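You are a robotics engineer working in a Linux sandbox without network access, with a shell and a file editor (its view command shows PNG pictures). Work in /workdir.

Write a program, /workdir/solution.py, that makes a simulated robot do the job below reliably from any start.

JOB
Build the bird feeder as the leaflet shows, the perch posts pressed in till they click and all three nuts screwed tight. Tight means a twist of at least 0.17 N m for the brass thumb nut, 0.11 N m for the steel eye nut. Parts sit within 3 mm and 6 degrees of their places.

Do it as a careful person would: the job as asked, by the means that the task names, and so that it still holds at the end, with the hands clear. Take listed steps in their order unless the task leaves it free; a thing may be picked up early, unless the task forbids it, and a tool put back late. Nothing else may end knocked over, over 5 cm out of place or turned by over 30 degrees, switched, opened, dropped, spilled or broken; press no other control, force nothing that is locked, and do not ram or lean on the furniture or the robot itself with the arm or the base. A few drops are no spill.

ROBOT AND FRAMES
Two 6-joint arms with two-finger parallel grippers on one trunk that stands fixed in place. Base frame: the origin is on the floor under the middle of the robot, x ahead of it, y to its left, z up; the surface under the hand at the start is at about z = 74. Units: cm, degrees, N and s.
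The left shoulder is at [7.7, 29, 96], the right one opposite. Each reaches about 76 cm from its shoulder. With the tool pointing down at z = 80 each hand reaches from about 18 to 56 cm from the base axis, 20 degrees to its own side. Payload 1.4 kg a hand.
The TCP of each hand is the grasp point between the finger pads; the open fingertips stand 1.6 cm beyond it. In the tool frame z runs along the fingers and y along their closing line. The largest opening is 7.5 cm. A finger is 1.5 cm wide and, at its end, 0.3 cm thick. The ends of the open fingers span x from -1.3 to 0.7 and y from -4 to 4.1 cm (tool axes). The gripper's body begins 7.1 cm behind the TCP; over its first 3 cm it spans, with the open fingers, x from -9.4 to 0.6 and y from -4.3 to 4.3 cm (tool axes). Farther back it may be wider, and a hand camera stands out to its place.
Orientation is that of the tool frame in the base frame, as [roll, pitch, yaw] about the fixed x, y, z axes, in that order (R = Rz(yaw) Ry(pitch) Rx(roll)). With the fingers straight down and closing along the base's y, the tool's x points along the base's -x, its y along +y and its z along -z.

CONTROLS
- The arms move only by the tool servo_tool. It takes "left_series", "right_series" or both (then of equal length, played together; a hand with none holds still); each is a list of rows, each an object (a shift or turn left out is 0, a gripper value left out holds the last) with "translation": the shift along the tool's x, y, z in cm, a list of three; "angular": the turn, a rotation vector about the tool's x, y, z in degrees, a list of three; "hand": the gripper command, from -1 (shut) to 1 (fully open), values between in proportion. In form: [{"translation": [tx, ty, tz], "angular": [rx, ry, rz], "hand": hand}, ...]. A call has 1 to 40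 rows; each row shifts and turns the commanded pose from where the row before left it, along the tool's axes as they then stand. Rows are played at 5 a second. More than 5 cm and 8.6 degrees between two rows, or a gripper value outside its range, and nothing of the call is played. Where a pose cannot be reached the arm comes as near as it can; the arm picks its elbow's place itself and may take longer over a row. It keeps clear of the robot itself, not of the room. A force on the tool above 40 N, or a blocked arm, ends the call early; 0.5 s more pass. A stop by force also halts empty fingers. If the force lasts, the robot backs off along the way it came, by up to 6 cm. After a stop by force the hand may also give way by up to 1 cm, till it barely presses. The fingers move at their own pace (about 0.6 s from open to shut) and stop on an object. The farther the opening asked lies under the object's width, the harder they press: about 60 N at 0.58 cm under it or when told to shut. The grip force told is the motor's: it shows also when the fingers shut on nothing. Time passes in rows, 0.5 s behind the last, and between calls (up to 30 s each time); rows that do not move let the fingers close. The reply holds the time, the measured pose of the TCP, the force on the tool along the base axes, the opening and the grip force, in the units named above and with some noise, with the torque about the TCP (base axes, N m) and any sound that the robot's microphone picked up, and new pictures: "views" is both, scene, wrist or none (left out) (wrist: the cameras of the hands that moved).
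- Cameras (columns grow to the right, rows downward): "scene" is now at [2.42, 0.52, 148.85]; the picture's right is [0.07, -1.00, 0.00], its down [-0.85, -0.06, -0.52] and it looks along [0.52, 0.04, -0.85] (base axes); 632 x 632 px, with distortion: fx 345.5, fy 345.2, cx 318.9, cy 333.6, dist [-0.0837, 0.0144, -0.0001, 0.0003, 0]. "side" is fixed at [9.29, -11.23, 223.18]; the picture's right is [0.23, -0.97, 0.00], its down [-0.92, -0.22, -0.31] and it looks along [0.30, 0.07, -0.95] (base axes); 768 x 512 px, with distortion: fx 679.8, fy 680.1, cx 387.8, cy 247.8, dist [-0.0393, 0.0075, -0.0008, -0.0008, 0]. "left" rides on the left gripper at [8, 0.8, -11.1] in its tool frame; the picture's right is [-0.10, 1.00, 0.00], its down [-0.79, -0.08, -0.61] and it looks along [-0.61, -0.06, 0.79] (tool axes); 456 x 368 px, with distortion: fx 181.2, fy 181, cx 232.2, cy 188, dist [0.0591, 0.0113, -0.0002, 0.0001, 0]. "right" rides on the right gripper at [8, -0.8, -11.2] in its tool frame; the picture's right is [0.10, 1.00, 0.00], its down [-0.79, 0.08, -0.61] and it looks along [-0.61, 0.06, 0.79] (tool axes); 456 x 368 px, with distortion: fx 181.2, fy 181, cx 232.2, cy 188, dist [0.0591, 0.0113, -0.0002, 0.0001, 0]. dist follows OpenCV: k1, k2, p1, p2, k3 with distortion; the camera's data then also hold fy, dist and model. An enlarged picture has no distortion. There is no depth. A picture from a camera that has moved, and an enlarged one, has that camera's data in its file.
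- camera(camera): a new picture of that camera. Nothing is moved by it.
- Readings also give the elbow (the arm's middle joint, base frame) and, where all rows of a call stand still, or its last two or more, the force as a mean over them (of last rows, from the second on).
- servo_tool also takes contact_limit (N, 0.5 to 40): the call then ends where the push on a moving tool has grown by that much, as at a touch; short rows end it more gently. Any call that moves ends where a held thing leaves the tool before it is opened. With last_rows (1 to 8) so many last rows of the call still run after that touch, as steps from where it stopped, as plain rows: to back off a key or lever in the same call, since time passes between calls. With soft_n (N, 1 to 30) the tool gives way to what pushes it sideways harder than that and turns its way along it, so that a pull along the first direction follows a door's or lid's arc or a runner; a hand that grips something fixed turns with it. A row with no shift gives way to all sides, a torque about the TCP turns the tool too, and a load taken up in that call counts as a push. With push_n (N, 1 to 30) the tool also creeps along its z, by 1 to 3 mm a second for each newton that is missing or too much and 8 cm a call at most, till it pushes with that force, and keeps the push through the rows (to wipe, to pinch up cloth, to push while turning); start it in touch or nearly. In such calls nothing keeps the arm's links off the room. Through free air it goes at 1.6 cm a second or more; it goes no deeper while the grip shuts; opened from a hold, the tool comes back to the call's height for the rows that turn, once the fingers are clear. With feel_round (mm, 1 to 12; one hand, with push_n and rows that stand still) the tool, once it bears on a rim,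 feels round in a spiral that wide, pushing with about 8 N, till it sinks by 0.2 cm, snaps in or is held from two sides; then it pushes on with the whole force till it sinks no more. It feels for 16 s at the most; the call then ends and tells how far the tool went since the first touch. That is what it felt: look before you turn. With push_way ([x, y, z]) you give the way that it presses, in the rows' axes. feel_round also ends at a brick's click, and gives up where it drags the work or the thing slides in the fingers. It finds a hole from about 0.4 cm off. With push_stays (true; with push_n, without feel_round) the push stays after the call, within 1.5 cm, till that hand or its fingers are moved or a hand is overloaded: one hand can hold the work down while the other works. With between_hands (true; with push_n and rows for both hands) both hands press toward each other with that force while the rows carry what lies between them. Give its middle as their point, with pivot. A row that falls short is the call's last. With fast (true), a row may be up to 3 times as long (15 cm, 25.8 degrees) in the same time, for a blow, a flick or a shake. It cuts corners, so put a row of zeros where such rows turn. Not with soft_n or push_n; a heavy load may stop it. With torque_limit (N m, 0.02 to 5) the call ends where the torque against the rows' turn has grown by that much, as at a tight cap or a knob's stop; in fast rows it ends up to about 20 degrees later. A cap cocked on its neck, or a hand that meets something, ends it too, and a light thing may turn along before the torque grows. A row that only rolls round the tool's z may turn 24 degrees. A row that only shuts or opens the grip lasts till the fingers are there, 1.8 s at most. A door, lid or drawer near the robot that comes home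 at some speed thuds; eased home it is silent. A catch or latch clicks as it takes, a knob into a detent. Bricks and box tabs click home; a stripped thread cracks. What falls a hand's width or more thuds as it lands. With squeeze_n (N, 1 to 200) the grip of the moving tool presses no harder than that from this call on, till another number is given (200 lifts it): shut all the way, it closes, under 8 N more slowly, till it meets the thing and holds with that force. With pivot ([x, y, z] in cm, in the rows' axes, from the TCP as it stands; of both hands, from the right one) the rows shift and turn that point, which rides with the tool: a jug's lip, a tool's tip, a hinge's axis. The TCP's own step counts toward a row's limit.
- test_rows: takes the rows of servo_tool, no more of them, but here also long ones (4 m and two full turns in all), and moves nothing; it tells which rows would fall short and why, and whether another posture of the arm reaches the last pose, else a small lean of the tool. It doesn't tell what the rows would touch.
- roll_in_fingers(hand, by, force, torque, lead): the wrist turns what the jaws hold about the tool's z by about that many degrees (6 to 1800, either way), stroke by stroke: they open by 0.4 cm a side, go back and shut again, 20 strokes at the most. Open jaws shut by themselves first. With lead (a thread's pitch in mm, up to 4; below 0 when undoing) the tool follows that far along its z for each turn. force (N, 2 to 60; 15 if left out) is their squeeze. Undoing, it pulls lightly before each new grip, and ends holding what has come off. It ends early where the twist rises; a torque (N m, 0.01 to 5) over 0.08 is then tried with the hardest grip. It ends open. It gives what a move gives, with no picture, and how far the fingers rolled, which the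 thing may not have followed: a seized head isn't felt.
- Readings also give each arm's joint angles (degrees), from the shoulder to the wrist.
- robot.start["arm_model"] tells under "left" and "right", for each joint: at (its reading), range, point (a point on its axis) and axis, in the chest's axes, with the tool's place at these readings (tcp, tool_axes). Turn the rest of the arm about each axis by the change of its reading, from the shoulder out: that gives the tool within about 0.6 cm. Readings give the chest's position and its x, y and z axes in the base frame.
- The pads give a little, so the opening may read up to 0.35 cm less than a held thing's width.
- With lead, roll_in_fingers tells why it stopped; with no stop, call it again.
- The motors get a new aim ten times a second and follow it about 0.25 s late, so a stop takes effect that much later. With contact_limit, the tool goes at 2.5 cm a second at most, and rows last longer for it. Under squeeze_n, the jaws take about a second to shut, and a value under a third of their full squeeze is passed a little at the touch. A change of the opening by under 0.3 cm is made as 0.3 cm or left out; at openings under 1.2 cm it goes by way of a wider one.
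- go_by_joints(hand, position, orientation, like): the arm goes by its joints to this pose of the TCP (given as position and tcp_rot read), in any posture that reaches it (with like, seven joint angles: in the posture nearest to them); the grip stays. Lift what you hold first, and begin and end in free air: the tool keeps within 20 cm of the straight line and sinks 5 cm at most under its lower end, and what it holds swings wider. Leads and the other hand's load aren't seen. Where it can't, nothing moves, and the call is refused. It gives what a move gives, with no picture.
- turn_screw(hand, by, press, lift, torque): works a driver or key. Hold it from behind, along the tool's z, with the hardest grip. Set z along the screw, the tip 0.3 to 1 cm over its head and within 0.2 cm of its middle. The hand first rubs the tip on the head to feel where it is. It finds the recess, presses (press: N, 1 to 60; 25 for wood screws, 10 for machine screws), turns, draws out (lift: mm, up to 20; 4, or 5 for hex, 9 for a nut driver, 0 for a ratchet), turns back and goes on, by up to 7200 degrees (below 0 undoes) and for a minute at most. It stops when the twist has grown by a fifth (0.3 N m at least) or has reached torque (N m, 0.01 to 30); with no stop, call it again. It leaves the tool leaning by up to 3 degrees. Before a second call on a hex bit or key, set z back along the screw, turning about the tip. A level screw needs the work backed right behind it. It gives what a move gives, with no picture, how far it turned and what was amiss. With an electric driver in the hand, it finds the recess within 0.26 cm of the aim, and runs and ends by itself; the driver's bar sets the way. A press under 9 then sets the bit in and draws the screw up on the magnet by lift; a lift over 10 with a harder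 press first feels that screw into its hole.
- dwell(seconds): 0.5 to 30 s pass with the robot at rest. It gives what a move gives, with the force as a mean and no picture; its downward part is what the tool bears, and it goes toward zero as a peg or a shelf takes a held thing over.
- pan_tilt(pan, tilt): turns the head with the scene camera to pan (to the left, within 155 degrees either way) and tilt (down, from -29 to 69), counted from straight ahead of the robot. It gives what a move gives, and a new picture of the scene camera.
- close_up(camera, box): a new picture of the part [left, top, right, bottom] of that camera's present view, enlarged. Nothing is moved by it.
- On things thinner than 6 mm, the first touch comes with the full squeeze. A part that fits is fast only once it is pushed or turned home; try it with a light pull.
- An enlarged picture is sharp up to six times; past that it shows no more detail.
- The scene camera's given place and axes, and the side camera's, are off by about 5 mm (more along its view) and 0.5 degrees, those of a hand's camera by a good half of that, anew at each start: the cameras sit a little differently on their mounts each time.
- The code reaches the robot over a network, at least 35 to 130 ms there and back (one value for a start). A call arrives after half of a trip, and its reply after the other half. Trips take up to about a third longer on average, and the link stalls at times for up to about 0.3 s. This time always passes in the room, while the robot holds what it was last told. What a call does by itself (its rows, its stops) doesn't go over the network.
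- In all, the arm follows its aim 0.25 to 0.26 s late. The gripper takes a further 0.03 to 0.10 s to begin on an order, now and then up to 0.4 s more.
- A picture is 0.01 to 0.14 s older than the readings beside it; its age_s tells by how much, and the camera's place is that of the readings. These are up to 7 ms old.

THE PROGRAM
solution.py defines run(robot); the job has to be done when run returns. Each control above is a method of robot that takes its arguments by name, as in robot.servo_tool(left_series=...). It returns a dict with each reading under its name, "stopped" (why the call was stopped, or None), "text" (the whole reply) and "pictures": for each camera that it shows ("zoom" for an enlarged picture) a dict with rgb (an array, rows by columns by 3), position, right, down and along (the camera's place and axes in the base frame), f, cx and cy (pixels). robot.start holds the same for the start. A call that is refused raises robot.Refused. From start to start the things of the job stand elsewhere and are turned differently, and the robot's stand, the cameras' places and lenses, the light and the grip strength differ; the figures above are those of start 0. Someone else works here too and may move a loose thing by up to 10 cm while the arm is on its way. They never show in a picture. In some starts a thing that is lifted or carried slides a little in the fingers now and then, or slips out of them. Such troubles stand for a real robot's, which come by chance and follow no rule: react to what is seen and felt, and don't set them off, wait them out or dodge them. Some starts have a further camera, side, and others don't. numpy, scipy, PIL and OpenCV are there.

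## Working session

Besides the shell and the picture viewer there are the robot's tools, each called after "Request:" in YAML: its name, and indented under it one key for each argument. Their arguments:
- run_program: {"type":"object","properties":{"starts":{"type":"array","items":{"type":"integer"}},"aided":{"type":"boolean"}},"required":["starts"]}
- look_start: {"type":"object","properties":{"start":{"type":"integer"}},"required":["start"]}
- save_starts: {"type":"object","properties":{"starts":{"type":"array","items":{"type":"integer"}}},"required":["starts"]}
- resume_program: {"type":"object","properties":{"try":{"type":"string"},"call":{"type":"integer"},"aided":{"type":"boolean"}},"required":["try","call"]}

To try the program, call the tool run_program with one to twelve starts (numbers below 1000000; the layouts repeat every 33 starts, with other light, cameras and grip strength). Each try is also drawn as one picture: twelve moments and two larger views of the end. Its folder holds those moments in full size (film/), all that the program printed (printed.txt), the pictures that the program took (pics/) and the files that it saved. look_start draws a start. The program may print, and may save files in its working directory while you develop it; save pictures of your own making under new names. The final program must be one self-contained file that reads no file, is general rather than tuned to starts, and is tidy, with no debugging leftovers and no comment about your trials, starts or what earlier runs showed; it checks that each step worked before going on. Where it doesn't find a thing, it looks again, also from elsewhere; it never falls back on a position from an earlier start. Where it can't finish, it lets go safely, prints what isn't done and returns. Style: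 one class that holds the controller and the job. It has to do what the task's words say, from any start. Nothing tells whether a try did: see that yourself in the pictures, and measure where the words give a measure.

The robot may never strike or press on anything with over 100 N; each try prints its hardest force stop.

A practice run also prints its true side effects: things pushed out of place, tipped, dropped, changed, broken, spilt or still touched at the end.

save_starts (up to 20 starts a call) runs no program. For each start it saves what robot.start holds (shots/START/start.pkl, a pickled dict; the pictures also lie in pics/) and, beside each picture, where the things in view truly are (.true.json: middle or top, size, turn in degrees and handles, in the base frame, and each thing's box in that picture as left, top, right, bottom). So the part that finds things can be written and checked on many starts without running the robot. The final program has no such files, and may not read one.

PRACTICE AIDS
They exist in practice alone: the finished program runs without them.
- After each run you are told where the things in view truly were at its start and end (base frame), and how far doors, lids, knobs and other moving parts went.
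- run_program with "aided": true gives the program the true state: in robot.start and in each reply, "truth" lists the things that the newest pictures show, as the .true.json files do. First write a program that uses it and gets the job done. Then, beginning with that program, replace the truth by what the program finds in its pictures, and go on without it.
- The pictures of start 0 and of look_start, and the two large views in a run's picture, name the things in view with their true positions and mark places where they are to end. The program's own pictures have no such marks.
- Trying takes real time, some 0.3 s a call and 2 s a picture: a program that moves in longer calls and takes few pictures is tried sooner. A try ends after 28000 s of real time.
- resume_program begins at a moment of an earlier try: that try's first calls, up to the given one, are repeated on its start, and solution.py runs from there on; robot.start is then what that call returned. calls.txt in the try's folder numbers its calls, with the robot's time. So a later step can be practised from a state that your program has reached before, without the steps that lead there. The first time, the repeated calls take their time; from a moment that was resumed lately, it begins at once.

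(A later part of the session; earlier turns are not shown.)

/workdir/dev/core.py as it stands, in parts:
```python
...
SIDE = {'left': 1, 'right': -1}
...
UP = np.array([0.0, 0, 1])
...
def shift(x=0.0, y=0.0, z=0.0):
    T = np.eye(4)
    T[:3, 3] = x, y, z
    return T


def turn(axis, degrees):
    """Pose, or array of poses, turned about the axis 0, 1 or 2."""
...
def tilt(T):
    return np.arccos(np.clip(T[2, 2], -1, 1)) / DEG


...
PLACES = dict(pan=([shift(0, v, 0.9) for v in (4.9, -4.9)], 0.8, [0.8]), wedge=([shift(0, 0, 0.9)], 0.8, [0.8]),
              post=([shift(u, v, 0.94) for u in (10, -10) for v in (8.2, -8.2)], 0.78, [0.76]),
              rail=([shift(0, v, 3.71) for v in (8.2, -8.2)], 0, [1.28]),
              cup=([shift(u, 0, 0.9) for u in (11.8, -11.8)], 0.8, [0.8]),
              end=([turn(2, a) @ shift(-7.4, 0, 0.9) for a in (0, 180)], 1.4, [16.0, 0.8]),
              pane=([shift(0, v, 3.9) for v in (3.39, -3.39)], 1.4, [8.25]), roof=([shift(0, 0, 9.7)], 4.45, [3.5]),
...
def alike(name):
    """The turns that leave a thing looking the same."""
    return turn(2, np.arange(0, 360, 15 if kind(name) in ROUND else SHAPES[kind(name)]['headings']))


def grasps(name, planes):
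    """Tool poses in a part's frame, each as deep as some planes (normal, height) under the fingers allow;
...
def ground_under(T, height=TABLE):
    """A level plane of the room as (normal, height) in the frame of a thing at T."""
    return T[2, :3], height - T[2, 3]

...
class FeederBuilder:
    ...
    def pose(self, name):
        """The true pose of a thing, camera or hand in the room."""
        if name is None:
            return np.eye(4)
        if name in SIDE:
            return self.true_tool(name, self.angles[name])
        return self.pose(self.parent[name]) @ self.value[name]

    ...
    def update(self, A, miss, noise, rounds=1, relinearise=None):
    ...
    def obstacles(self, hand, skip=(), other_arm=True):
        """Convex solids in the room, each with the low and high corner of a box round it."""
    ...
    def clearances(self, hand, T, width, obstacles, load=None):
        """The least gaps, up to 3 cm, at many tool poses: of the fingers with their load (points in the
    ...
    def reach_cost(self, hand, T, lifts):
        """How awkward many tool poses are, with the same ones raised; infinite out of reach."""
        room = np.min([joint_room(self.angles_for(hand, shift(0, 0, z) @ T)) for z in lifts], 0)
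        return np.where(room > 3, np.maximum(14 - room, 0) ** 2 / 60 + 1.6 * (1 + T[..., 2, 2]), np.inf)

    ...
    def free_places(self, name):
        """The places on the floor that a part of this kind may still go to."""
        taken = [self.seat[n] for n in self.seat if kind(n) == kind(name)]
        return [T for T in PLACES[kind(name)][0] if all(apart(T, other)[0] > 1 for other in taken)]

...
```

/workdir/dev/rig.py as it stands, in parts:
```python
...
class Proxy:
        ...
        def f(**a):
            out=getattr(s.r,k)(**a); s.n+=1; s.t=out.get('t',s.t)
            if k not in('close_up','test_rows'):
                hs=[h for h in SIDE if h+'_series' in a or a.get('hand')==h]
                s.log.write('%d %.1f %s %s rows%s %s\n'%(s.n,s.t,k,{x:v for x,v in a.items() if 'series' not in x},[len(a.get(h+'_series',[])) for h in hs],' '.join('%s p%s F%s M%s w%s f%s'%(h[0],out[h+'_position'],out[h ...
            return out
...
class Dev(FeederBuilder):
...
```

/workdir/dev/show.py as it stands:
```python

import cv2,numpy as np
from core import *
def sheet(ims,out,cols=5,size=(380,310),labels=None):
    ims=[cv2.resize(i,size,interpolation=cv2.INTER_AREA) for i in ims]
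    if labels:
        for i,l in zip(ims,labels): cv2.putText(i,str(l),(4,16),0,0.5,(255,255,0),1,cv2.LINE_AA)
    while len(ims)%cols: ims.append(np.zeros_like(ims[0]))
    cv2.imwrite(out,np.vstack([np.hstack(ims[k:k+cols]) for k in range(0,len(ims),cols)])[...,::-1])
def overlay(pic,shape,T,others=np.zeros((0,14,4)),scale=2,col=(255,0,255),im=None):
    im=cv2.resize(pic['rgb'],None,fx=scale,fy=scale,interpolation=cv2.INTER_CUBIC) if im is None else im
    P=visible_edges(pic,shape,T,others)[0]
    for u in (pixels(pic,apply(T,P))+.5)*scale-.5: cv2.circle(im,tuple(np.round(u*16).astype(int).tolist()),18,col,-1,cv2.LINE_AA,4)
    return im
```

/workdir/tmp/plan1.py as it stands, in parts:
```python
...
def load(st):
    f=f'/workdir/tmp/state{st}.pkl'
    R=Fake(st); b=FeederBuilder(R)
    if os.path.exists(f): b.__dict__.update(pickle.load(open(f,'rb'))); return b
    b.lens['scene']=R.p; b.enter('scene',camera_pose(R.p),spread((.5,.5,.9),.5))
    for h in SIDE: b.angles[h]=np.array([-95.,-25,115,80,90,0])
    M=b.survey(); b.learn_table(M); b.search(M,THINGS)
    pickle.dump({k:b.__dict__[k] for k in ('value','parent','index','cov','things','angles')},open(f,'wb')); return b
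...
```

```bash
cd /workdir; cat src/40_plan.py src/45_choose.py src/50_move.py dev/rig.py solution.py tmp/plan1.py
```

```text
    # ------------------------------------------------------------ keeping clear

    def obstacles(self, hand, skip=(), other_arm=True):
        """Convex solids in the room, each with the low and high corner of a box round it."""
        found = [(corners.min(0), corners.max(0), hull(corners), 'robot') for corners in ROBOT_BOXES]
        for name in self.things:
            if name not in skip:
                found += self.solids_at(name, self.pose(name))
        F = self.true_links(OTHER[hand])
        for k, corners in ARM_BOXES if other_arm else []:
            found.append((apply(F[k], corners).min(0) - 1, apply(F[k], corners).max(0) + 1, moved_solids(F[k], hull(corners), 1), 'robot'))
        return found

    def solids_at(self, name, T):
        corners = apply(T, self.shape(name)['bounds'])
        return list(zip(corners.min(1), corners.max(1), moved_solids(T, self.shape(name)['solids']), [name] * len(corners)))

    def clearances(self, hand, T, width, obstacles, load=None):
        """The least gaps, up to 3 cm, at many tool poses: of the fingers with their load (points in the
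        tool frame), and of the rest of the arm."""
        base = self.value[hand + ' base']
        F = [base @ f for f in links(hand, np.nan_to_num(joint_angles(hand, inv(base) @ T)))]
        fingers, body = gripper_balls(hand, width)
        fingers = fingers if load is None else np.vstack([fingers, np.c_[load, np.zeros(len(load))]])
        P = np.concatenate([carried(T, body)] + [carried(F[k], B) for k, B in ARM_BALLS.items()], 1)
        radii = np.concatenate([body[:, 3]] + [B[:, 3] for B in ARM_BALLS.values()])
        own = np.einsum('nki,nij->nkj', P[:, :len(body)] - F[1][:, None, :3, 3], F[1][:, :3, :3])
        own[..., 2] -= np.clip(own[..., 2], 0, 26.4)
        to_upper_arm = (np.linalg.norm(own, axis=2) - body[:, 3]).min(1) - 5.4
        return gaps(carried(T, fingers), fingers[:, 3], obstacles), np.minimum(gaps(P, radii, obstacles), to_upper_arm)

    def tools_at(self, hand, Q):
        """True tool poses for many sets of readings, with the present sag."""
        return self.value[hand + ' base'] @ links(hand, Q + self.joint_errors(hand, self.angles[hand]))[-1]

    def route(self, hand, start, goal, width, obstacles, load=None, margin=1.5):
        """Joint readings to pass on a free way between two postures, or None."""
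        def gap(Q):
            return np.minimum(*self.clearances(hand, self.tools_at(hand, Q), width, obstacles, load))

        ends = np.array([start, goal])
        tight, places = gap(ends), self.tools_at(hand, ends)[:, :3, 3]

        def free_part(a, b):
            """How far along the way from a to b it is free."""
            Q = np.linspace(a, b, 2 + int(np.abs((b - a) * SWEEP).sum() / 1.5))
            away = np.linalg.norm(self.tools_at(hand, Q)[:, None, :3, 3] - places, axis=2)
            needed = np.minimum(margin, (tight - 0.15 + 0.15 * away).min(1))
            blocked = np.flatnonzero((gap(Q) < needed) | (joint_room(Q) < min(2, joint_room(ends).min() - 0.1)))
            return 1.0 if not len(blocked) else max(0, blocked[0] - 2) / (len(Q) - 1)

        if free_part(start, goal) == 1:
            return [goal]
        trees = [[(start, None)], [(goal, None)]]
        for k in range(300):
            aim = start + (goal - start) * self.rng.random() + self.rng.normal(0, 8 + k / 4, 6) * [1, 1, 1, 1, 0.7, 1]
            aim += [0, -12, -4, 8, 0, 0]
            tips = []
            for tree in trees[::1 if k % 2 else -1]:
                near = min(tree, key=lambda node: np.abs((node[0] - aim) * SWEEP).sum())
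                part = free_part(near[0], aim)
                if part == 0:
                    break
                aim = near[0] + part * (aim - near[0])
                tree.append((aim, near))
                tips.append(tree[-1])
            if len(tips) == 2 and part == 1:
                first, second = (list(branch(tip)) for tip in tips[::1 if k % 2 else -1])
                return shortened(first[::-1] + second[1:], lambda a, b: free_part(a, b) == 1, self.rng)[1:]
        return None

    # ------------------------------------------------------------ choosing hand, grip and place

    def reach_cost(self, hand, T, lifts):
        """How awkward many tool poses are, with the same ones raised; infinite out of reach."""
        room = np.min([joint_room(self.angles_for(hand, shift(0, 0, z) @ T)) for z in lifts], 0)
        return np.where(room > 3, np.maximum(14 - room, 0) ** 2 / 60 + 1.6 * (1 + T[..., 2, 2]), np.inf)

    def crowding_cost(self, hand, T, width, obstacles, lifts):
        """How tight it is at many tool poses and above them; infinite where the arm has no room."""
        fingers, body = np.min([self.clearances(hand, shift(0, 0, z) @ T, width, obstacles) for z in lifts], 0)
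        return np.where((fingers > 0.06) & (body > 0.35), np.maximum(1.6 - body, 0) ** 2 + 4 * np.maximum(0.13 - fingers, 0), np.inf)

    def best_move(self, name, source, targets, rise, plane, extra=0.0, limit=np.inf, memo=None, lean=90):
        """The best way to take a part from one pose to any of some others, or None.  `memo` keeps what
        holds for all sources of one attitude."""
        memo = {} if memo is None else memo
        if not memo:
            memo['grasps'] = grasps(name, [ground_under(source), plane or ground_under(targets[0])])
            for hand in SIDE:
                T = targets[None] @ memo['grasps'][0][:, None]
                memo[hand] = np.where(T[..., 2, 2] < -np.cos(lean * DEG), self.reach_cost(hand, T, (0, rise + 1.5)) + extra, np.inf)
                memo[hand, 'around'] = self.obstacles(hand, [name], False)
        G, widths, costs = memo['grasps']
        options, best, at_source = [], None, {}
        for hand in SIDE:
            total = (costs + self.reach_cost(hand, source @ G, (0, 4)))[:, None] + memo[hand]
            options += [(total[g, t], hand, g, t) for g, t in zip(*np.nonzero(total < limit))]
        options.sort()
        while options:
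            hand, width = options[0][1], widths[options[0][2]]
            batch = [o for o in options[:80] if o[1] == hand and widths[o[2]] == width]
            fresh = sorted({o[2] for o in batch if (hand, o[2]) not in at_source})
            if fresh:
                around = memo[hand, 'around'] + self.solids_at(name, source)
                at_source.update(zip([(hand, g) for g in fresh], self.crowding_cost(hand, source @ G[fresh], width + 1, around, (0, 1.5, 4))))
            fresh = [o[1:] for o in batch if o[0] + at_source[o[1:3]] < limit and o[1:] not in memo]
            if fresh:
                T = np.array([targets[t] @ G[g] for _, g, t in fresh])
                memo.update(zip(fresh, self.crowding_cost(hand, T, width + 0.45, memo[hand, 'around'], (0, 1.5, max(4, rise / 2), rise + 1.5))))
            for o in batch:
                cost = o[0] + at_source[o[1:3]] + memo.get(o[1:], np.inf)
                if cost < limit:
                    limit, best = cost, dict(name=name, hand=hand, grasp=G[o[2]], width=width, target=targets[o[3]], cost=cost)
            options = [o for o in options if o[0] + at_source.get(o[1:3], 0) < limit and o not in batch]
        return best

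    def free_places(self, name):
        """The places on the floor that a part of this kind may still go to."""
        taken = [self.seat[n] for n in self.seat if kind(n) == kind(name)]
        return [T for T in PLACES[kind(name)][0] if all(apart(T, other)[0] > 1 for other in taken)]

    def best_fitting(self, name, source, **options):
        """The best way to take a part from a pose to a place on the floor, or None."""
        _, keep_above, rises = PLACES[kind(name)]
        tips = [shift(0, 0, 0.17) @ turn(0, a) for a in (5, -5)] if name == 'wedge' else [np.eye(4)]
        targets = np.concatenate([self.pose('floor') @ T @ tip @ alike(name) for T in self.free_places(name) for tip in tips])
        return self.best_move(name, source, targets, rises[0], (UP, keep_above), lean=16 if kind(name) in NUTS else 90, **options)

    def footprint(self, name, T):
        return cv2.convexHull(apply(T, self.shape(name)['corners'])[:, :2].astype(np.float32))

    def room_map(self, skip):
        """For each square centimetre (x, y + 100), how far it lies from things and from the table's rim."""
        free = np.zeros((120, 200), np.uint8)
        cv2.fillConvexPoly(free, np.round(self.table[..., ::-1] + [100, 0]).astype(np.int32), 1)
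        free = cv2.dilate(free, np.ones((3, 3), np.uint8))
        for name in self.things:
            if name not in skip:
                cv2.fillConvexPoly(free, np.round(self.footprint(name, self.pose(name))[..., ::-1] + [100, 0]).astype(np.int32), 0)
        return cv2.distanceTransform(free, cv2.DIST_L2, 5) - 0.5

    def room_at(self, room, name, T):
        x, y = np.round(apply(T, self.shape(name)['edges'][::3, :3])[:, :2] + [0, 100]).astype(int).T
        return room[np.clip(x, 0, 119), np.clip(y, 0, 199)].min()

    def free_spots(self, room, name, count):
        """Well spread places on the table with room round them, those nearest to the robot's middle first."""
        grid = np.array(list(itertools.product(range(26, 66), range(-44, 45))))
        spare = room[grid[:, 0], grid[:, 1] + 100] - min(self.shape(name)['size'][:2]) / 2
        spots = []
        for k in np.argsort(0.1 * np.linalg.norm(grid - [30, 0], axis=1) - np.minimum(spare, 5)):
            if spare[k] > 1 and len(spots) < count and all(np.linalg.norm(grid[k] - p) > 7 for p in spots):
                spots.append(grid[k])
        return spots

    def best_detour(self, name, limit=np.inf):
        """The best way to put a part down where another grip or the other hand can take it to its place."""
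        rest, room = rests(name)[name == 'eye'], self.room_map([name])
        standing = tilt(rest) < 5
        memo, targets, extra = {}, [], []
        for (x, y), yaw in itertools.product(self.free_spots(room, name, 14), range(0, self.shape(name)['headings'] if standing else 360, 20)):
            T = shift(x, y, TABLE) @ turn(2, yaw) @ rest
            if self.room_at(room, name, T) > 1:
                onward = self.best_fitting(name, T, limit=min([limit] + [e + 1.5 for e in extra]), memo=memo)
                if onward:
                    targets += list(T @ alike(name)) if standing else [T]
                    extra += [onward['cost']] * (len(targets) - len(extra))
        if not targets:
            return None
        return self.best_move(name, self.pose(name), np.array(targets), 1, None, np.array(extra), limit)

    # ------------------------------------------------------------ travelling

    def held(self, hand):
        return next((n for n in self.things if self.parent[n] == hand), None)

    def go(self, hand, goal, opening=None):
        """Takes an arm through free air to some joint readings."""
        name = self.held(hand)
        load = None if name is None else apply(self.value[name], self.shape(name)['edges'][::3, :3])
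        obstacles, width = self.obstacles(hand, [name]), max(self.width[hand], opening or 0)
        for margin in (2.8, 2.2, 1.6, 1.2, 0.8):
            passing = self.route(hand, self.angles[hand], goal, width, obstacles, load, margin)
            if passing is not None:
                way = self.joint_way(hand, passing)
                answer = self.robot.test_rows(**{hand + '_series': rows(self.command[hand], way[:40])})['text']
                if 'short' not in answer:
                    return self.insist(self.play({hand: way}, opening))
                self.note('route refused', answer)
        raise RuntimeError(f'the {hand} arm finds no free way')

    def insist(self, trouble):
        if trouble:
            raise RuntimeError(trouble)

    def travel(self, hand, T, opening=None):
        goal = self.angles_for(hand, T)
        if joint_room(goal) < 0:
            raise RuntimeError(f'the {hand} arm cannot reach a pose')
        self.go(hand, goal, opening)

    def park(self, hand):
        if np.abs(self.angles[hand] - PARK).max() > 3:
            self.go(hand, PARK)

    def hover(self, hand, T, heights, opening=None):
        """Travels to the first of some heights above a pose that is within reach."""
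        height = next((z for z in heights if joint_room(self.angles_for(hand, shift(0, 0, z) @ T)) > 2), heights[-1])
        self.travel(hand, shift(0, 0, height) @ T, opening)

    def grip(self, hand, opening, force=None):
        """Opens or shuts the fingers with the arm at rest."""
        self.play({hand: [self.command[hand]]}, opening, **({} if force is None else dict(squeeze_n=force)))

    def nudge(self, hand, T, length=2.0, **options):
        """Moves the tool to the true pose T by adding what is missing to the present command."""
        aim = self.command[hand] @ inv(self.reading[hand]) @ self.commanded(hand, T)
        return self.play({hand: straight(self.command[hand], aim, length, 5)}, **options)

    # ------------------------------------------------------------ handling parts

    def pick(self, move):
        hand, name, width = move['hand'], move['name'], move['width']

        def tool(height=0.0):
            return shift(0, 0, height) @ self.pose(name) @ move['grasp']

        self.park(OTHER[hand])
        around = self.obstacles(hand)
        spare = next((s for s in (2.2, 1.5) if self.clearances(hand, tool()[None], width + s, around)[0][0] > 0.12), 1.0)
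        self.hover(hand, tool(), (6, 5, 4), min(width + spare, 7.5))
        self.look_around(hand)
        if not self.inspect(hand, name):
            raise RuntimeError(f'{name} is not where it was')
        self.insist(self.glide(hand, tool(1.8)))
        self.inspect(hand, name)
        self.note('down', self.glide(hand, tool(), 0.3, contact_limit=8), np.round(delta(self.pose(hand), tool()), 2))
        self.inspect(hand, name)
        self.note('before closing', np.round(delta(self.pose(hand), tool()), 2))
        self.grip(hand, 0, SQUEEZE.get(kind(name), 30))
        self.note('closed', self.width[hand], width)
        if not -0.5 < self.width[hand] - width < 0.3:
            raise RuntimeError(f'the fingers missed {name}')
        self.take_hold(hand, name, move['grasp'])
        self.insist(self.glide(hand, shift(0, 0, 4) @ self.pose(hand)))
        self.inspect(hand, name)

    def take_hold(self, hand, name, grasp):
        """Tells the filter that the fingers have shut on a thing, which centres and squares it."""
        self.attach(name, hand)
        A = adjoint(grasp)
        self.loosen(name, A @ spread((0.05, 0.5, 0.04), (5, 1, 8)) @ A.T)
        across = [1, 3, 5]
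        rates = (adjoint(inv(grasp)) @ self.rates(name, hand))[across]
        miss = delta(self.value[name] @ grasp, np.eye(4))[across]
        self.update(rates, miss, spread(0.03, 0.6)[across][:, across])

    def let_go(self, hand, name, width, parent):
        self.grip(hand, max(width + 0.45, 1.3))
        self.attach(name, parent)
        self.loosen(name, spread(0.06, 1))

    def fit_in(self, move):
        hand, name = move['hand'], move['name']
        place, rises = inv(self.pose('floor')) @ move['target'], PLACES[kind(name)][2]

        def tool(height=0.0):
            return self.pose('floor') @ shift(0, 0, height) @ place @ inv(self.value[name])

        def miss(height):
            D = inv(self.pose('floor')) @ self.pose(name) @ inv(shift(0, 0, height) @ place)
            d = np.r_[apply(D, place[:3, 3] + height * UP) - place[:3, 3] - height * UP, delta(np.eye(4), D)[3:] / DEG]
            return np.round(d, 2)

        self.hover(hand, tool(), rises[0] + np.array([4, 2.5, 1.5]))
        self.loosen('floor', level_spread(self.pose('floor'), np.zeros(3), 0.05, 0.2, 0, 0))
        self.look_around(hand)
        self.inspect(hand, name)
        for rise in rises:
            self.insist(self.glide(hand, tool(rise + 0.4)))
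            for k in range(4):
                self.note('at', miss(rise + 0.4), 'off command', np.round(delta(self.command[hand], self.reading[hand]), 3))
                if k < 2:
                    self.inspect(hand, name, ['floor'], 2.5)
                    self.note('seen', miss(rise + 0.4))
                    self.inspect('scene', name, ['floor'], 2.5)
                    self.note('scene', miss(rise + 0.4))
                if np.abs(miss(rise + 0.4)[:2]).max() < 0.03 and k:
                    break
                self.nudge(hand, tool(rise + 0.4))
            why = self.nudge(hand, tool(max(rise - 1.5, -0.3)), 0.12, contact_limit=6)
            self.note('pushed', why, miss(0), self.reply[hand + '_force'], self.reply['text'])
            self.inspect(hand, name, ['floor'], 2.5)
            self.note('seen', miss(0))
        self.let_go(hand, name, move['width'], 'floor')
        self.seat[name] = min(self.free_places(name), key=lambda T: apart(T, place)[0])
        self.insist(self.glide(hand, shift(0, 0, 4) @ self.pose(hand)))
        self.inspect(hand, name, ['floor'], 2.5)
        self.note('left at', miss(0))

    def begin(self):
        self.insist(self.play({h: self.joint_way(h, [PARK]) for h in SIDE}))
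        self.lens['scene'] = self.call('pan_tilt', pan=0, tilt=58)['pictures']['scene']
        self.enter('scene', camera_pose(self.lens['scene']), spread((0.5, 0.5, 0.9), 0.5))
        picture = self.survey()
        self.learn_table(picture)
        self.search(picture, THINGS)
        self.note('survey', picture)
        self.table = cv2.convexHull(np.vstack([self.footprint(n, self.pose(n)) for n in self.things]))
        for hand, s in SIDE.items():
            self.travel(hand, shift(30, 22 * s, 96) @ turn(2, -25 * s) @ turn(1, 165))
            self.look_around(hand)
            self.learn_fingers(hand)
            self.look_around(hand)
            self.park(hand)
"""dev wrapper: logging, pictures, snapshots for resume"""
from core import *
import core,sys,pickle,time,os,traceback,glob
from show import overlay
np.set_printoptions(suppress=True,linewidth=200,precision=2)
class Proxy:
    def __init__(s,robot,n=0): s.r=robot; s.n=n; s.start=robot.start; s.Refused=robot.Refused; s.t=robot.start['t']; s.log=open('moves.txt','w',buffering=1)
    def __getattr__(s,k):
        def f(**a):
            out=getattr(s.r,k)(**a); s.n+=1; s.t=out.get('t',s.t)
            if k not in('close_up','test_rows'):
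                hs=[h for h in SIDE if h+'_series' in a or a.get('hand')==h]
                s.log.write('%d %.1f %s %s rows%s %s\n'%(s.n,s.t,k,{x:v for x,v in a.items() if 'series' not in x},[len(a.get(h+'_series',[])) for h in hs],' '.join('%s p%s F%s M%s w%s f%s'%(h[0],out[h+'_position'],out[h+'_force'],out[h+'_ft_torque'],out[h+'_width'],out[h+'_finger_force']) for h in hs))+''.join('    '+l+'\n' for l in said(out)))
            return out
        return f
def said(r): return [l for l in r['text'].split('\n') if l and not l.startswith(('left_','right_','chest','head','t:')) and 'joints allow' not in l]
class Dev(FeederBuilder):
    k=0; keep=True
    def note(s,*w):
        if w[0]=='fit':
            _,n,p,f=w; s.k+=1
            print('   [%d] %s %s s%.2f n%d part%.2f moved%.2f odd%.0f'%(s.k,p['camera'],n,f['score'],f['count'],f['part'],f['moved'],f.get('odd',0)))
            if s.keep:
                im=p.get('im'); p['im']=overlay(p,s.shape(n),f['pose'],s.screens(p,n),1.5,(255,0,255) if f['score']>0.38 else (255,0,0),im); p.setdefault('k',s.k)
                cv2.imwrite('f%04d.jpg'%p['k'],p['im'][...,::-1])
                if n in s.things and (s.parent[n] in SIDE or s.keep=='all'): pickle.dump(dict(pic={k:p[k] for k in('rgb','f','cx','cy','camera')},view=s.pose(s.eye(p['camera'])),poses={m:s.pose(m) for m in s.things+list(SIDE)},width=dict(s.width),name=n),open('f%04d.pkl'%p['k'],'wb'))
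        elif w[0]=='survey':
            M=w[1]; im=M['rgb'].copy(); view=inv(s.pose('scene'))
            for n in s.things: overlay(M,s.shape(n),view@s.pose(n),s.screens(M,n),1,im=im)
            cv2.imwrite('survey%d.jpg'%s.robot.n,cv2.resize(im[im.shape[0]//4:im.shape[0]*4//5],None,fx=.6,fy=.6,interpolation=cv2.INTER_AREA)[...,::-1]); print('missing',[n for n in THINGS if n not in s.things])
        else: print('#%d %.0fs'%(s.robot.n,s.robot.t),*[said({'text':x}) if isinstance(x,str) and '\n' in x else x for x in w])
    def snap(s,tag=''):
        d={k:v for k,v in s.__dict__.items() if k!='robot'}
        d['lens']={c:{k:v for k,v in p.items() if k in('rgb','f','cx','cy','dist')} for c,p in s.lens.items()}; d['reply']={k:v for k,v in s.reply.items() if k!='pictures'}
        pickle.dump(d,open('snap%04d.pkl'%s.robot.n,'wb')); print('SNAP',s.robot.n,tag,'t=%.0f'%s.robot.t)
def boot(robot,snap=None):
    sys.stdout=open('out.txt','w',buffering=1)
    if snap is None: return Dev(Proxy(robot))
    b=Dev.__new__(Dev); b.__dict__.update(pickle.load(open(snap,'rb'))); b.robot=Proxy(robot,int(snap[-8:-4])); return b
def say(m): return None if m is None else '%s %s cost %.1f w%.1f tilt %.0f to %s'%(m['name'],m['hand'],m['cost'],m['width'],180-tilt(m['target']@m['grasp']),m['target'][:3,3])
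import sys; sys.path.insert(0,'/workdir/dev')
from rig import *
def run(robot):
    b=boot(robot)
    try:
        b.begin(); b.snap('begun')
        for k in ('pan','pan','wedge'):
            ms=[m for m in (b.best_fitting(n,b.pose(n)) for n in b.things if kind(n)==k and n not in b.seat) if m]
            m=min(ms,key=lambda m:m['cost']); print(say(m))
            b.pick(m); b.snap('picked'); b.fit_in(m); b.snap('placed')
    except Exception: print(traceback.format_exc())
import sys; sys.argv=[sys.argv[0],'q']+sys.argv[1:]; exec(open('/workdir/tmp/det2.py').read().split('ims=[]')[0])
import os
ORDER=['pan','pan','wedge']+['post']*4+['rail']*2+['cup']*2+['end']*2+['pane']*2+['roof','bar','thumb','thumb','eye']
def load(st):
    f=f'/workdir/tmp/state{st}.pkl'
    R=Fake(st); b=FeederBuilder(R)
    if os.path.exists(f): b.__dict__.update(pickle.load(open(f,'rb'))); return b
    b.lens['scene']=R.p; b.enter('scene',camera_pose(R.p),spread((.5,.5,.9),.5))
    for h in SIDE: b.angles[h]=np.array([-95.,-25,115,80,90,0])
    M=b.survey(); b.learn_table(M); b.search(M,THINGS)
    pickle.dump({k:b.__dict__[k] for k in ('value','parent','index','cov','things','angles')},open(f,'wb')); return b
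if __name__=='__main__':
  for st in map(int,sys.argv[2:]):
    b=load(st); out=[]; b.table=cv2.convexHull(np.vstack([b.footprint(n,b.pose(n)) for n in b.things]))
    for k in ORDER:
        names=[n for n in b.things if kind(n)==k and n not in b.seat]
        if not names: continue
        t0=time.time(); plans=[b.best_fitting(n,b.pose(n)) for n in names]; ok=[p for p in plans if p]
        if not ok:
            d=b.best_detour(names[0])
            if d:
                b.value[names[0]]=d['target']; b.parent[names[0]]=None; ok=[b.best_fitting(names[0],d['target'])]; out.append('via %s %s %.1f'%(d['hand'][0],np.round(d['target'][:2,3]),d['cost']))
        if ok:
            p=min(ok,key=lambda p:p['cost']); n=p['name']; T=p['target']; tool=T@p['grasp']
            out.append('%s %s %.1f lean %+.0f (%.1fs)'%(k,p['hand'][0],p['cost'],np.degrees(np.arcsin(-tool[2,0])),time.time()-t0))
        else:
            n=names[0]; T=b.pose('floor')@b.free_places(n)[0]; out.append('%s NONE %s (%.1fs)'%(k,np.round(b.pose(n)[:2,3]),time.time()-t0))
        b.seat[n]=inv(b.pose('floor'))@T; b.value[n]=b.seat[n]; b.parent[n]='floor'
    print(st,np.round(b.pose('floor')[:2,3]),' | '.join(out))
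```

View /workdir/start0/pics/000_scene.png

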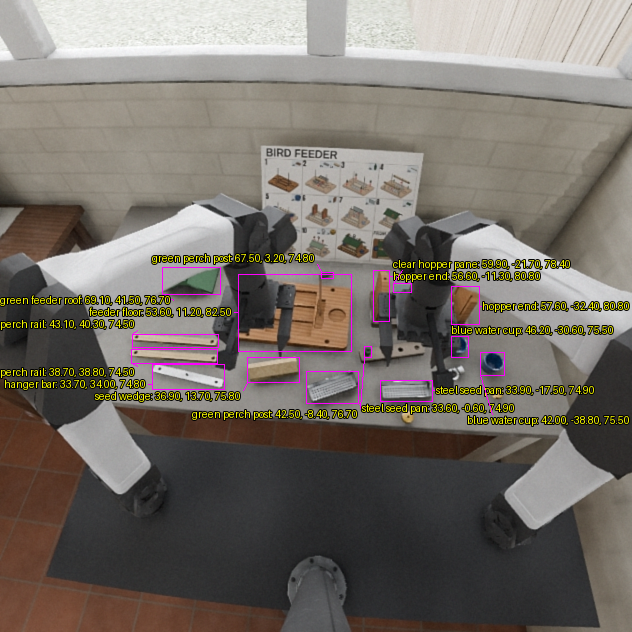

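```bash
cd /workdir; ls runs/011_start8 | head -80; cat runs/011_start8/out.txt | grep -v '^   \[' | tail -70; cat runs/011_start8/moves.txt | tail -40; ls runs/00[2-4]_start0/pics | head -40
```

```text
calls.txt
f0001.jpg
f0007.jpg
f0008.jpg
f0014.jpg
f0020.jpg
f0021.jpg
f0027.jpg
f0033.jpg
f0034.jpg
f0035.jpg
f0036.jpg
f0036.pkl
f0037.jpg
f0043.jpg
f0043.pkl
f0044.jpg
f0044.pkl
f0046.jpg
f0046.pkl
f0048.jpg
f0048.pkl
f0050.jpg
f0050.pkl
f0052.jpg
f0052.pkl
f0054.jpg
f0056.jpg
f0062.jpg
f0063.jpg
f0064.jpg
f0065.jpg
f0065.pkl
f0066.jpg
f0072.jpg
f0072.pkl
f0073.jpg
f0073.pkl
f0075.jpg
f0075.pkl
f0077.jpg
f0077.pkl
f0079.jpg
f0079.pkl
f0081.jpg
f0081.pkl
f0083.jpg
film
film.png
moves.txt
out.txt
pics
printed.txt
snap0047.pkl
snap0058.pkl
snap0076.pkl
snap0089.pkl
snap0107.pkl
solution.py
survey33.jpg
#10 5s confirm floor [0.84 0.84 0.84] needs 0.40 colour 0.77 part 1.00
#11 5s confirm leaflet [0.88 0.86 0.9 ] needs 0.43 colour 1.00 part 1.00
#12 5s confirm roof [0.88] needs 0.37 colour 0.89 part 1.00
#13 5s confirm end 1 [0.75 0.55] needs 0.37 colour 0.74 part 1.00
#14 5s confirm rack [0.5] needs 0.40 colour 0.30 part 0.96
#15 5s confirm end 2 [0.88] needs 0.40 colour 0.86 part 0.87
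#16 5s confirm pane 1 [0.62] needs 0.40 colour 0.99 part 0.73
#17 5s confirm pane 2 [0.64] needs 0.40 colour 0.99 part 0.73
#18 5s confirm holder [0.87 0.87] needs 0.39 colour 0.77 part 1.00
#19 5s confirm rail 1 [0.89 0.89] needs 0.34 colour 0.49 part 1.00
#20 5s confirm rail 2 [0.87] needs 0.35 colour 0.59 part 1.00
#21 5s confirm wedge [0.76] needs 0.37 colour 0.51 part 1.00
#22 5s confirm cup 1 [0.88] needs 0.34 colour 0.73 part 1.00
#23 5s confirm cup 2 [0.75] needs 0.36 colour 0.60 part 0.92
#24 5s confirm post 1 [0.82] needs 0.36 colour 0.94 part 1.00
#25 5s confirm post 2 [0.79 0.52] needs 0.37 colour 0.90 part 1.01
#26 5s confirm post 3 [0.81 0.49] needs 0.38 colour 0.91 part 1.00
#27 5s confirm post 4 [0.77 0.42 0.74 0.23] needs 0.46 colour 0.80 part 0.57
#28 5s confirm thumb 1 [0.82] needs 0.34 colour 0.34 part 1.00
#29 5s confirm thumb 2 [0.78] needs 0.35 colour 0.24 part 1.00
#30 5s confirm pan 1 [0.76 0.76] needs 0.39 colour 0.73 part 1.00
#31 5s confirm pan 2 [0.59 0.59 0.58] needs 0.44 colour 0.61 part 1.00
#32 5s confirm bar [0.89] needs 0.34 colour 1.00 part 1.00
#33 5s confirm eye [0.66 0.5 ] needs 0.40 colour 0.91 part 1.00
missing []
SNAP 47 begun t=34
pan 1 left cost 1.3 w4.0 tilt 20 to [37.78  3.53 74.95]
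#54 51s down None [ 0.04 -0.02  0.14  0.   -0.    0.  ]
#55 51s before closing [ 0.11 -0.05  0.06  0.01 -0.   -0.  ]
#56 53s closed 3.93 3.96
SNAP 58 picked t=54
#63 65s at [-0.06 -0.01  0.06 -0.08  0.08  0.32] off command [ 0.03 -0.01 -0.06 -0.    0.   -0.01]
#64 65s seen [ 0.09  0.02  0.06 -0.21  0.34  0.14]
#65 65s scene [0.09 0.02 0.06 0.07 0.21 0.31]
#66 66s at [-0.08 -0.12 -0.01 -0.05 -0.21  0.04] off command [ 0.07 -0.03 -0.02 -0.    0.   -0.01]
#67 66s seen [ 0.01 -0.04 -0.08 -0.16  0.01 -0.05]
#68 66s scene [ 0.   -0.04 -0.08 -0.01 -0.03  0.03]
#69 68s at [-0.18 -0.2  -0.07 -0.15 -0.21  0.04] off command [ 0.16 -0.13  0.06  0.    0.   -0.01]
#70 68s at [ 0.15  0.09  0.17  0.3  -0.21 -0.29] off command [-0.03 -0.05 -0.05 -0.   -0.    0.  ]
#72 72s pushed stopped in row 13 (left hand): the force on the tool changed by as much as was asked; the commanded pose now lies on the row's line, as far along as the tool got [ 0.02 -0.02  0.12 -0.24  0.07  0.1 ] [-1.1, 0.2, 1.1] ["stopped in row 13 (left hand): the force on the tool changed by as much as was asked; the commanded pose now lies on the row's line, as far along as the tool got"]
#73 72s seen [ 0.04  0.12  0.08 -0.15  0.31  0.07]
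#76 74s left at [-0.09  0.11  0.13 -0.05  0.66  0.07]
SNAP 76 placed t=74
pan 2 right cost 1.6 w4.0 tilt 20 to [47.62  3.14 74.89]
#85 91s down None [ 0.28 -0.21  0.21  0.    0.    0.01]
#86 91s before closing [ 0.26 -0.25  0.2  -0.    0.    0.01]
#87 93s closed 3.93 3.96
SNAP 89 picked t=94
#94 107s at [-0.26 -0.3   0.15 -0.13 -0.36 -0.01] off command [-0.33  0.27 -0.05 -0.    0.01  0.  ]
#95 107s seen [-0.32 -0.31  0.15  0.14 -0.61  0.09]
#96 107s scene [-0.22 -0.24  0.34  2.47  1.04  0.93]
#97 108s at [ 0.16  0.11 -0.1   0.32  0.21  0.38] off command [-0.21  0.22  0.07  0.01  0.01 -0.01]
#98 108s seen [ 0.03  0.06 -0.2  -0.15 -2.04 -0.57]
#99 108s scene [ 0.05  0.04 -0.22  0.21 -2.01 -0.56]
#100 110s at [ 0.09 -0.12 -0.16 -0.41  0.12 -0.11] off command [-0.2   0.32  0.2   0.    0.01 -0.01]
#101 110s at [-0.07  0.08  0.15 -0.23  0.23 -0.18] off command [-0.31  0.23  0.08 -0.    0.   -0.  ]
#103 114s pushed stopped in row 11 (right hand): the force on the tool changed by as much as was asked; the commanded pose now lies on the row's line, as far along as the tool got [ 0.04 -0.03  0.26 -0.03 -0.16 -0.06] [1.5, 0.7, 1.9] ["stopped in row 11 (right hand): the force on the tool changed by as much as was asked; the commanded pose now lies on the row's line, as far along as the tool got"]
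#104 114s seen [ 0.15  0.02  0.29 -1.69 -0.27  0.22]
#107 116s left at [ 0.16  0.    0.25 -0.81 -0.71 -0.  ]
SNAP 107 placed t=116
Traceback (most recent call last):
  File "solution.py", line 9, in run
    m=min(ms,key=lambda m:m['cost']); print(say(m))
ValueError: min() iterable argument is empty

1 4.0 servo_tool {} rows[17, 17] l p[-5.74, 50.04, 89.04] F[-0.5, 1.1, 0.8] M[-0.03, 0.0, 0.0] w7.5 f0.0 r p[-5.61, -50.05, 88.83] F[-1.0, -1.2, 0.2] M[-0.01, -0.01, 0.01] w7.5 f0.0
2 5.1 pan_tilt {'pan': 0, 'tilt': 58} rows[] 
35 18.5 servo_tool {} rows[19] l p[30.02, 21.92, 96.13] F[-0.3, 0.4, 0.1] M[-0.02, 0.0, 0.0] w7.5 f0.2
40 23.8 servo_tool {} rows[19] l p[-5.49, 50.1, 89.14] F[-1.0, 0.8, 0.4] M[-0.02, -0.01, 0.02] w7.5 f0.0
42 28.4 servo_tool {} rows[19] r p[30.13, -21.91, 96.28] F[-0.7, 0.2, -0.5] M[0.0, 0.01, -0.04] w7.5 f0.0
47 33.7 servo_tool {} rows[19] r p[-5.65, -50.17, 88.95] F[0.1, -0.1, 0.6] M[-0.02, 0.02, -0.03] w7.5 f0.0
49 48.0 servo_tool {} rows[32] l p[28.42, -20.7, 82.52] F[0.3, 0.5, 0.6] M[0.05, 0.0, -0.01] w6.21 f0.0
52 49.3 servo_tool {} rows[2] l p[28.36, -21.13, 78.64] F[-1.7, 4.4, 0.3] M[-0.03, -0.01, 0.01] w6.21 f0.0
54 51.2 servo_tool {'contact_limit': 8} rows[6] l p[28.2, -21.25, 77.01] F[-0.1, -0.4, 0.0] M[0.0, 0.01, -0.03] w6.21 f0.0
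56 53.1 servo_tool {'squeeze_n': 30} rows[1] l p[28.24, -21.3, 77.04] F[1.6, -0.7, 2.1] M[0.08, 0.01, 0.02] w3.93 f26.3
57 54.1 servo_tool {} rows[2] l p[28.24, -21.11, 80.81] F[-1.2, 2.0, -0.7] M[-0.03, -0.01, 0.01] w3.93 f25.7
60 64.0 servo_tool {} rows[12] l p[37.58, 3.65, 82.28] F[2.1, -0.9, -0.7] M[0.07, -0.04, -0.01] w3.93 f25.8
63 65.3 servo_tool {} rows[2] l p[37.6, 3.56, 78.79] F[-0.5, 0.0, 0.7] M[0.0, 0.01, 0.02] w3.93 f25.8
66 66.4 servo_tool {} rows[1] l p[37.57, 3.68, 78.67] F[-0.2, -0.4, 0.0] M[0.01, 0.01, 0.01] w3.93 f26.0
69 67.6 servo_tool {} rows[1] l p[37.51, 3.74, 78.65] F[1.4, -0.9, -1.1] M[0.01, 0.01, 0.06] w3.93 f26.1
70 68.4 servo_tool {} rows[1] l p[37.77, 3.4, 78.89] F[-2.6, 0.3, -1.4] M[-0.04, -0.02, 0.01] w3.93 f26.2
71 69.2 servo_tool {} rows[1] l p[37.72, 3.54, 78.69] F[1.2, -0.8, -0.1] M[-0.02, 0.0, -0.03] w3.93 f25.6
72 72.4 servo_tool {'contact_limit': 6} rows[13] l p[37.67, 3.51, 77.63] F[-1.1, 0.2, 1.1] M[0.02, 0.0, 0.0] w3.93 f25.6
    stopped in row 13 (left hand): the force on the tool changed by as much as was asked; the commanded pose now lies on the row's line, as far along as the tool got
74 73.5 servo_tool {} rows[1] l p[37.71, 3.51, 77.62] F[-1.4, 0.2, 0.8] M[0.01, 0.0, -0.02] w4.44 f0.0
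75 74.5 servo_tool {} rows[2] l p[37.6, 3.56, 81.5] F[-0.7, 0.5, -0.7] M[-0.06, 0.0, -0.01] w4.42 f0.1
78 82.1 servo_tool {} rows[32] l p[-5.68, 50.03, 88.93] F[-0.3, -1.1, -1.2] M[0.01, 0.01, 0.04] w4.42 f0.1
80 87.5 servo_tool {} rows[22] r p[47.62, -48.53, 82.65] F[-2.5, 0.9, -0.1] M[0.0, 0.0, 0.0] w6.21 f0.1
83 88.9 servo_tool {} rows[2] r p[47.77, -48.45, 78.23] F[-3.0, 1.0, 0.9] M[-0.01, 0.01, -0.02] w6.21 f0.1
85 90.8 servo_tool {'contact_limit': 8} rows[6] r p[47.91, -48.34, 76.57] F[-0.5, 0.3, 0.5] M[0.03, 0.0, -0.04] w6.21 f0.1
87 92.7 servo_tool {'squeeze_n': 30} rows[1] r p[47.89, -48.34, 76.4] F[-0.5, -0.1, 0.1] M[0.02, 0.02, 0.01] w3.93 f26.0
88 93.7 servo_tool {} rows[2] r p[47.97, -47.98, 80.33] F[1.7, -0.6, -0.7] M[0.01, 0.0, 0.04] w3.93 f26.8
91 105.7 servo_tool {} rows[30] r p[47.67, 3.52, 82.85] F[1.6, 1.6, -0.5] M[0.0, 0.02, -0.01] w3.93 f26.5
94 107.0 servo_tool {} rows[2] r p[47.55, 3.41, 78.89] F[-0.5, -0.8, -0.1] M[-0.02, 0.03, 0.0] w3.93 f25.6
97 108.2 servo_tool {} rows[1] r p[47.94, 3.17, 78.42] F[-0.3, -1.1, -0.5] M[0.03, -0.01, 0.02] w3.93 f25.6
100 109.5 servo_tool {} rows[1] r p[47.8, 3.16, 78.5] F[4.1, 3.4, -1.2] M[-0.02, 0.05, -0.01] w3.93 f25.8
101 110.3 servo_tool {} rows[1] r p[48.0, 3.31, 78.81] F[-3.3, -1.7, -0.3] M[0.0, -0.03, -0.03] w3.93 f26.0
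102 111.0 servo_tool {} rows[1] r p[47.91, 3.16, 78.49] F[3.7, 2.9, -0.3] M[-0.03, 0.01, -0.06] w3.93 f25.9
103 113.9 servo_tool {'contact_limit': 6} rows[12] r p[47.87, 3.22, 77.73] F[1.5, 0.7, 1.9] M[-0.06, -0.01, -0.02] w3.93 f25.7
    stopped in row 11 (right hand): the force on the tool changed by as much as was asked; the commanded pose now lies on the row's line, as far along as the tool got
105 115.0 servo_tool {} rows[1] r p[47.83, 3.28, 77.75] F[-0.7, -0.6, -0.2] M[0.0, -0.01, 0.0] w4.42 f0.1
106 116.1 servo_tool {} rows[2] r p[47.53, 3.56, 81.55] F[2.8, 2.9, -1.3] M[-0.01, -0.01, -0.02] w4.42 f0.1
runs/002_start0/pics:
000_left.json
000_left.png
000_right.json
000_right.png
000_scene.json
000_scene.png
000_side.json
000_side.png
002_scene.json
002_scene.png
003_zoom.json
003_zoom.png

runs/003_start0/pics:
000_left.json
000_left.png
000_right.json
000_right.png
000_scene.json
000_scene.png
000_side.json
000_side.png
002_scene.json
002_scene.png
003_zoom.json
003_zoom.png
004_zoom.json
004_zoom.png
005_zoom.json
005_zoom.png
006_zoom.json
006_zoom.png
007_zoom.json
007_zoom.png
008_zoom.json
008_zoom.png
009_zoom.json
009_zoom.png
010_scene.json
```

View /workdir/runs/011_start8/survey33.jpg

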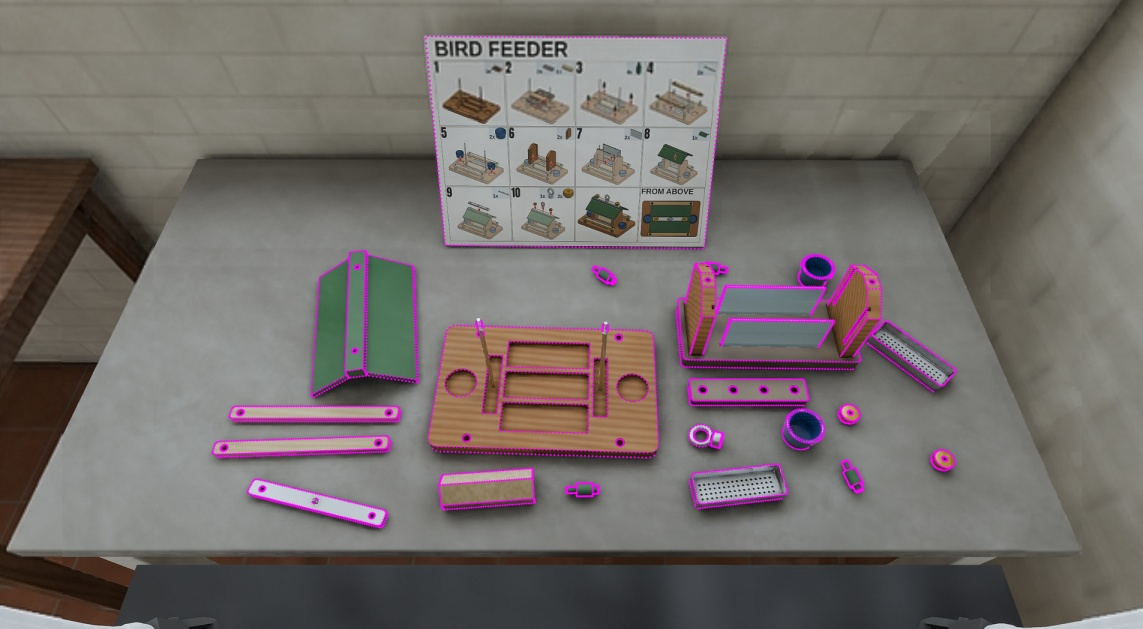

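View /workdir/runs/003_start0/pics/003_zoom.png

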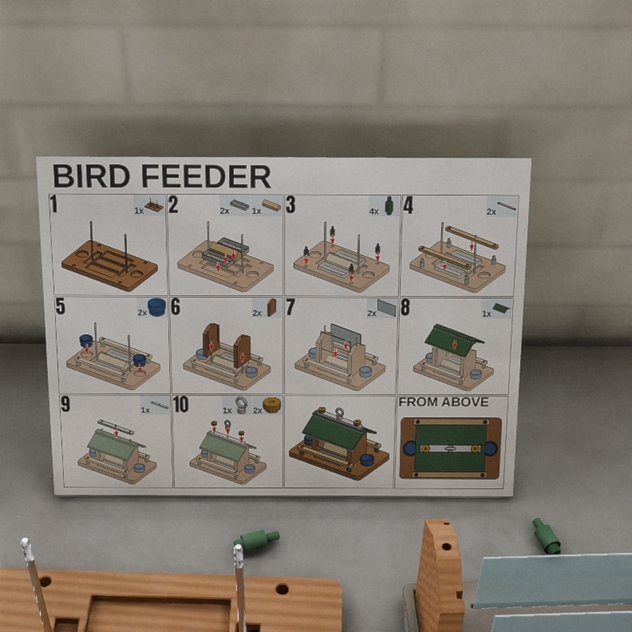

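```bash
cd /workdir; cat > tmp/ld.py <<'E'
import sys,pickle,time; sys.path.insert(0,'/workdir/dev')
from rig import *
class NoRobot:
    n=0;t=0
def ld(f):
    b=Dev.__new__(Dev); b.__dict__.update(pickle.load(open('/workdir/runs/'+f,'rb'))); b.robot=NoRobot(); return b
E
cat > tmp/t.py <<'E'
from ld import *
b=ld('011_start8/snap0107.pkl')
F=b.pose('floor'); print(F, b.pose('wedge'))
for n in b.things: print(n,b.parent[n],b.pose(n)[:3,3],tilt(b.pose(n)).round(1))
for n in ('pan 1','pan 2'): print(b.value[n])
name='wedge'
_, keep_above, rises = PLACES[name]
for a,z in((5,.17),(8,.28),(0,0),(12,.4)):
  tips=[shift(0,0,z)@turn(0,s*a) for s in(1,-1)]
  targets = np.concatenate([F @ T @ tip @ alike(name) for T in b.free_places(name) for tip in tips])
  G,w,c=grasps(name,[ground_under(b.pose(name)),(UP,keep_above)])
  for h in SIDE:
    T=(targets[None]@G[:,None]).reshape(-1,4,4); ok=np.isfinite(b.reach_cost(h,T,(0,2.3)))
    T=T[ok]; f,bd=np.min([b.clearances(h,shift(0,0,z)@T,3.94+.45,b.obstacles(h,[name],False)) for z in(0,1.5,4)],0)
    i=np.argsort(-bd)[:3]; print(a,h,len(T),f[i],bd[i], 'both',np.sort(np.minimum(bd,f*5))[-3:])
E
cd tmp; python3 t.py
```

```text
[[-0.03  1.    0.01 42.75]
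 [-1.   -0.03  0.    3.35]
 [ 0.   -0.01  1.   74.02]
 [ 0.    0.    0.    1.  ]] [[ 0.08  1.   -0.   28.32]
 [-1.    0.08 -0.   10.36]
 [-0.    0.    1.   74.02]
 [ 0.    0.    0.    1.  ]]
floor None [42.75  3.35 74.02] 0.3
leaflet None [69.33 -0.41 73.99] 1.1
roof None [53.22 30.39 73.93] 0.5
end 1 rack [ 52.16 -17.82  74.53] 0.3
rack None [ 51.97 -28.35  73.96] 0.3
end 2 rack [ 51.79 -39.    74.59] 0.7
pane 1 rack [ 54.73 -28.38  74.55] 0.5
pane 2 rack [ 49.13 -28.34  74.58] 0.4
holder None [ 42.27 -24.4   74.05] 0.3
rail 1 None [38.94 34.62 73.99] 0.1
rail 2 None [34.18 35.27 74.01] 0.1
wedge None [28.32 10.36 74.02] 0.3
cup 1 None [ 36.14 -30.47  73.99] 0.1
cup 2 None [ 62.81 -37.82  73.97] 0.3
post 1 None [ 28.16 -36.45  74.79] 89.9
post 2 None [61.54 -6.61 74.79] 90.0
post 3 None [28.29 -3.49 74.8 ] 90.0
post 4 None [ 64.6  -20.41  74.79] 90.0
thumb 1 None [ 38.82 -37.59  74.  ] 0.1
thumb 2 None [ 32.25 -48.19  73.99] 0.1
pan 1 floor [37.95  3.66 75.08] 0.7
pan 2 floor [47.61  3.   75.14] 1.4
bar None [26.66 31.71 74.  ] 0.1
eye None [ 34.8  -19.74  75.19] 101.1
[[-1.    0.    0.01 -0.15]
 [-0.   -1.    0.   -4.81]
 [ 0.01  0.    1.    1.03]
 [ 0.    0.    0.    1.  ]]
[[-1.   -0.   -0.01  0.21]
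 [ 0.   -1.    0.01  4.86]
 [-0.01  0.01  1.    1.15]
 [ 0.    0.    0.    1.  ]]
5 left 320 [0.01 0.01 0.01] [0.94 0.94 0.91] both [0.05 0.05 0.05]
5 right 144 [-0. -0. -0.] [0.91 0.91 0.84] both [0.04 0.17 0.17]
8 left 314 [-0.09 -0.09 -0.09] [1.61 1.61 1.54] both [-0.14 -0.14 -0.14]
8 right 150 [-0.11 -0.11 -0.12] [1.58 1.58 1.54] both [-0.14 -0.06 -0.06]
0 left 320 [0.11 0.11 0.11] [-0.17 -0.17 -0.17] both [-0.17 -0.17 -0.17]
0 right 148 [0.11 0.11 0.11] [-0.22 -0.22 -0.22] both [-0.22 -0.22 -0.22]
12 left 306 [-0.19 -0.19 -0.2 ] [1.93 1.93 1.79] both [-0.64 -0.56 -0.56]
12 right 144 [-0.23 -0.23 -0.14] [1.77 1.77 1.36] both [-0.45 -0.38 -0.38]
```

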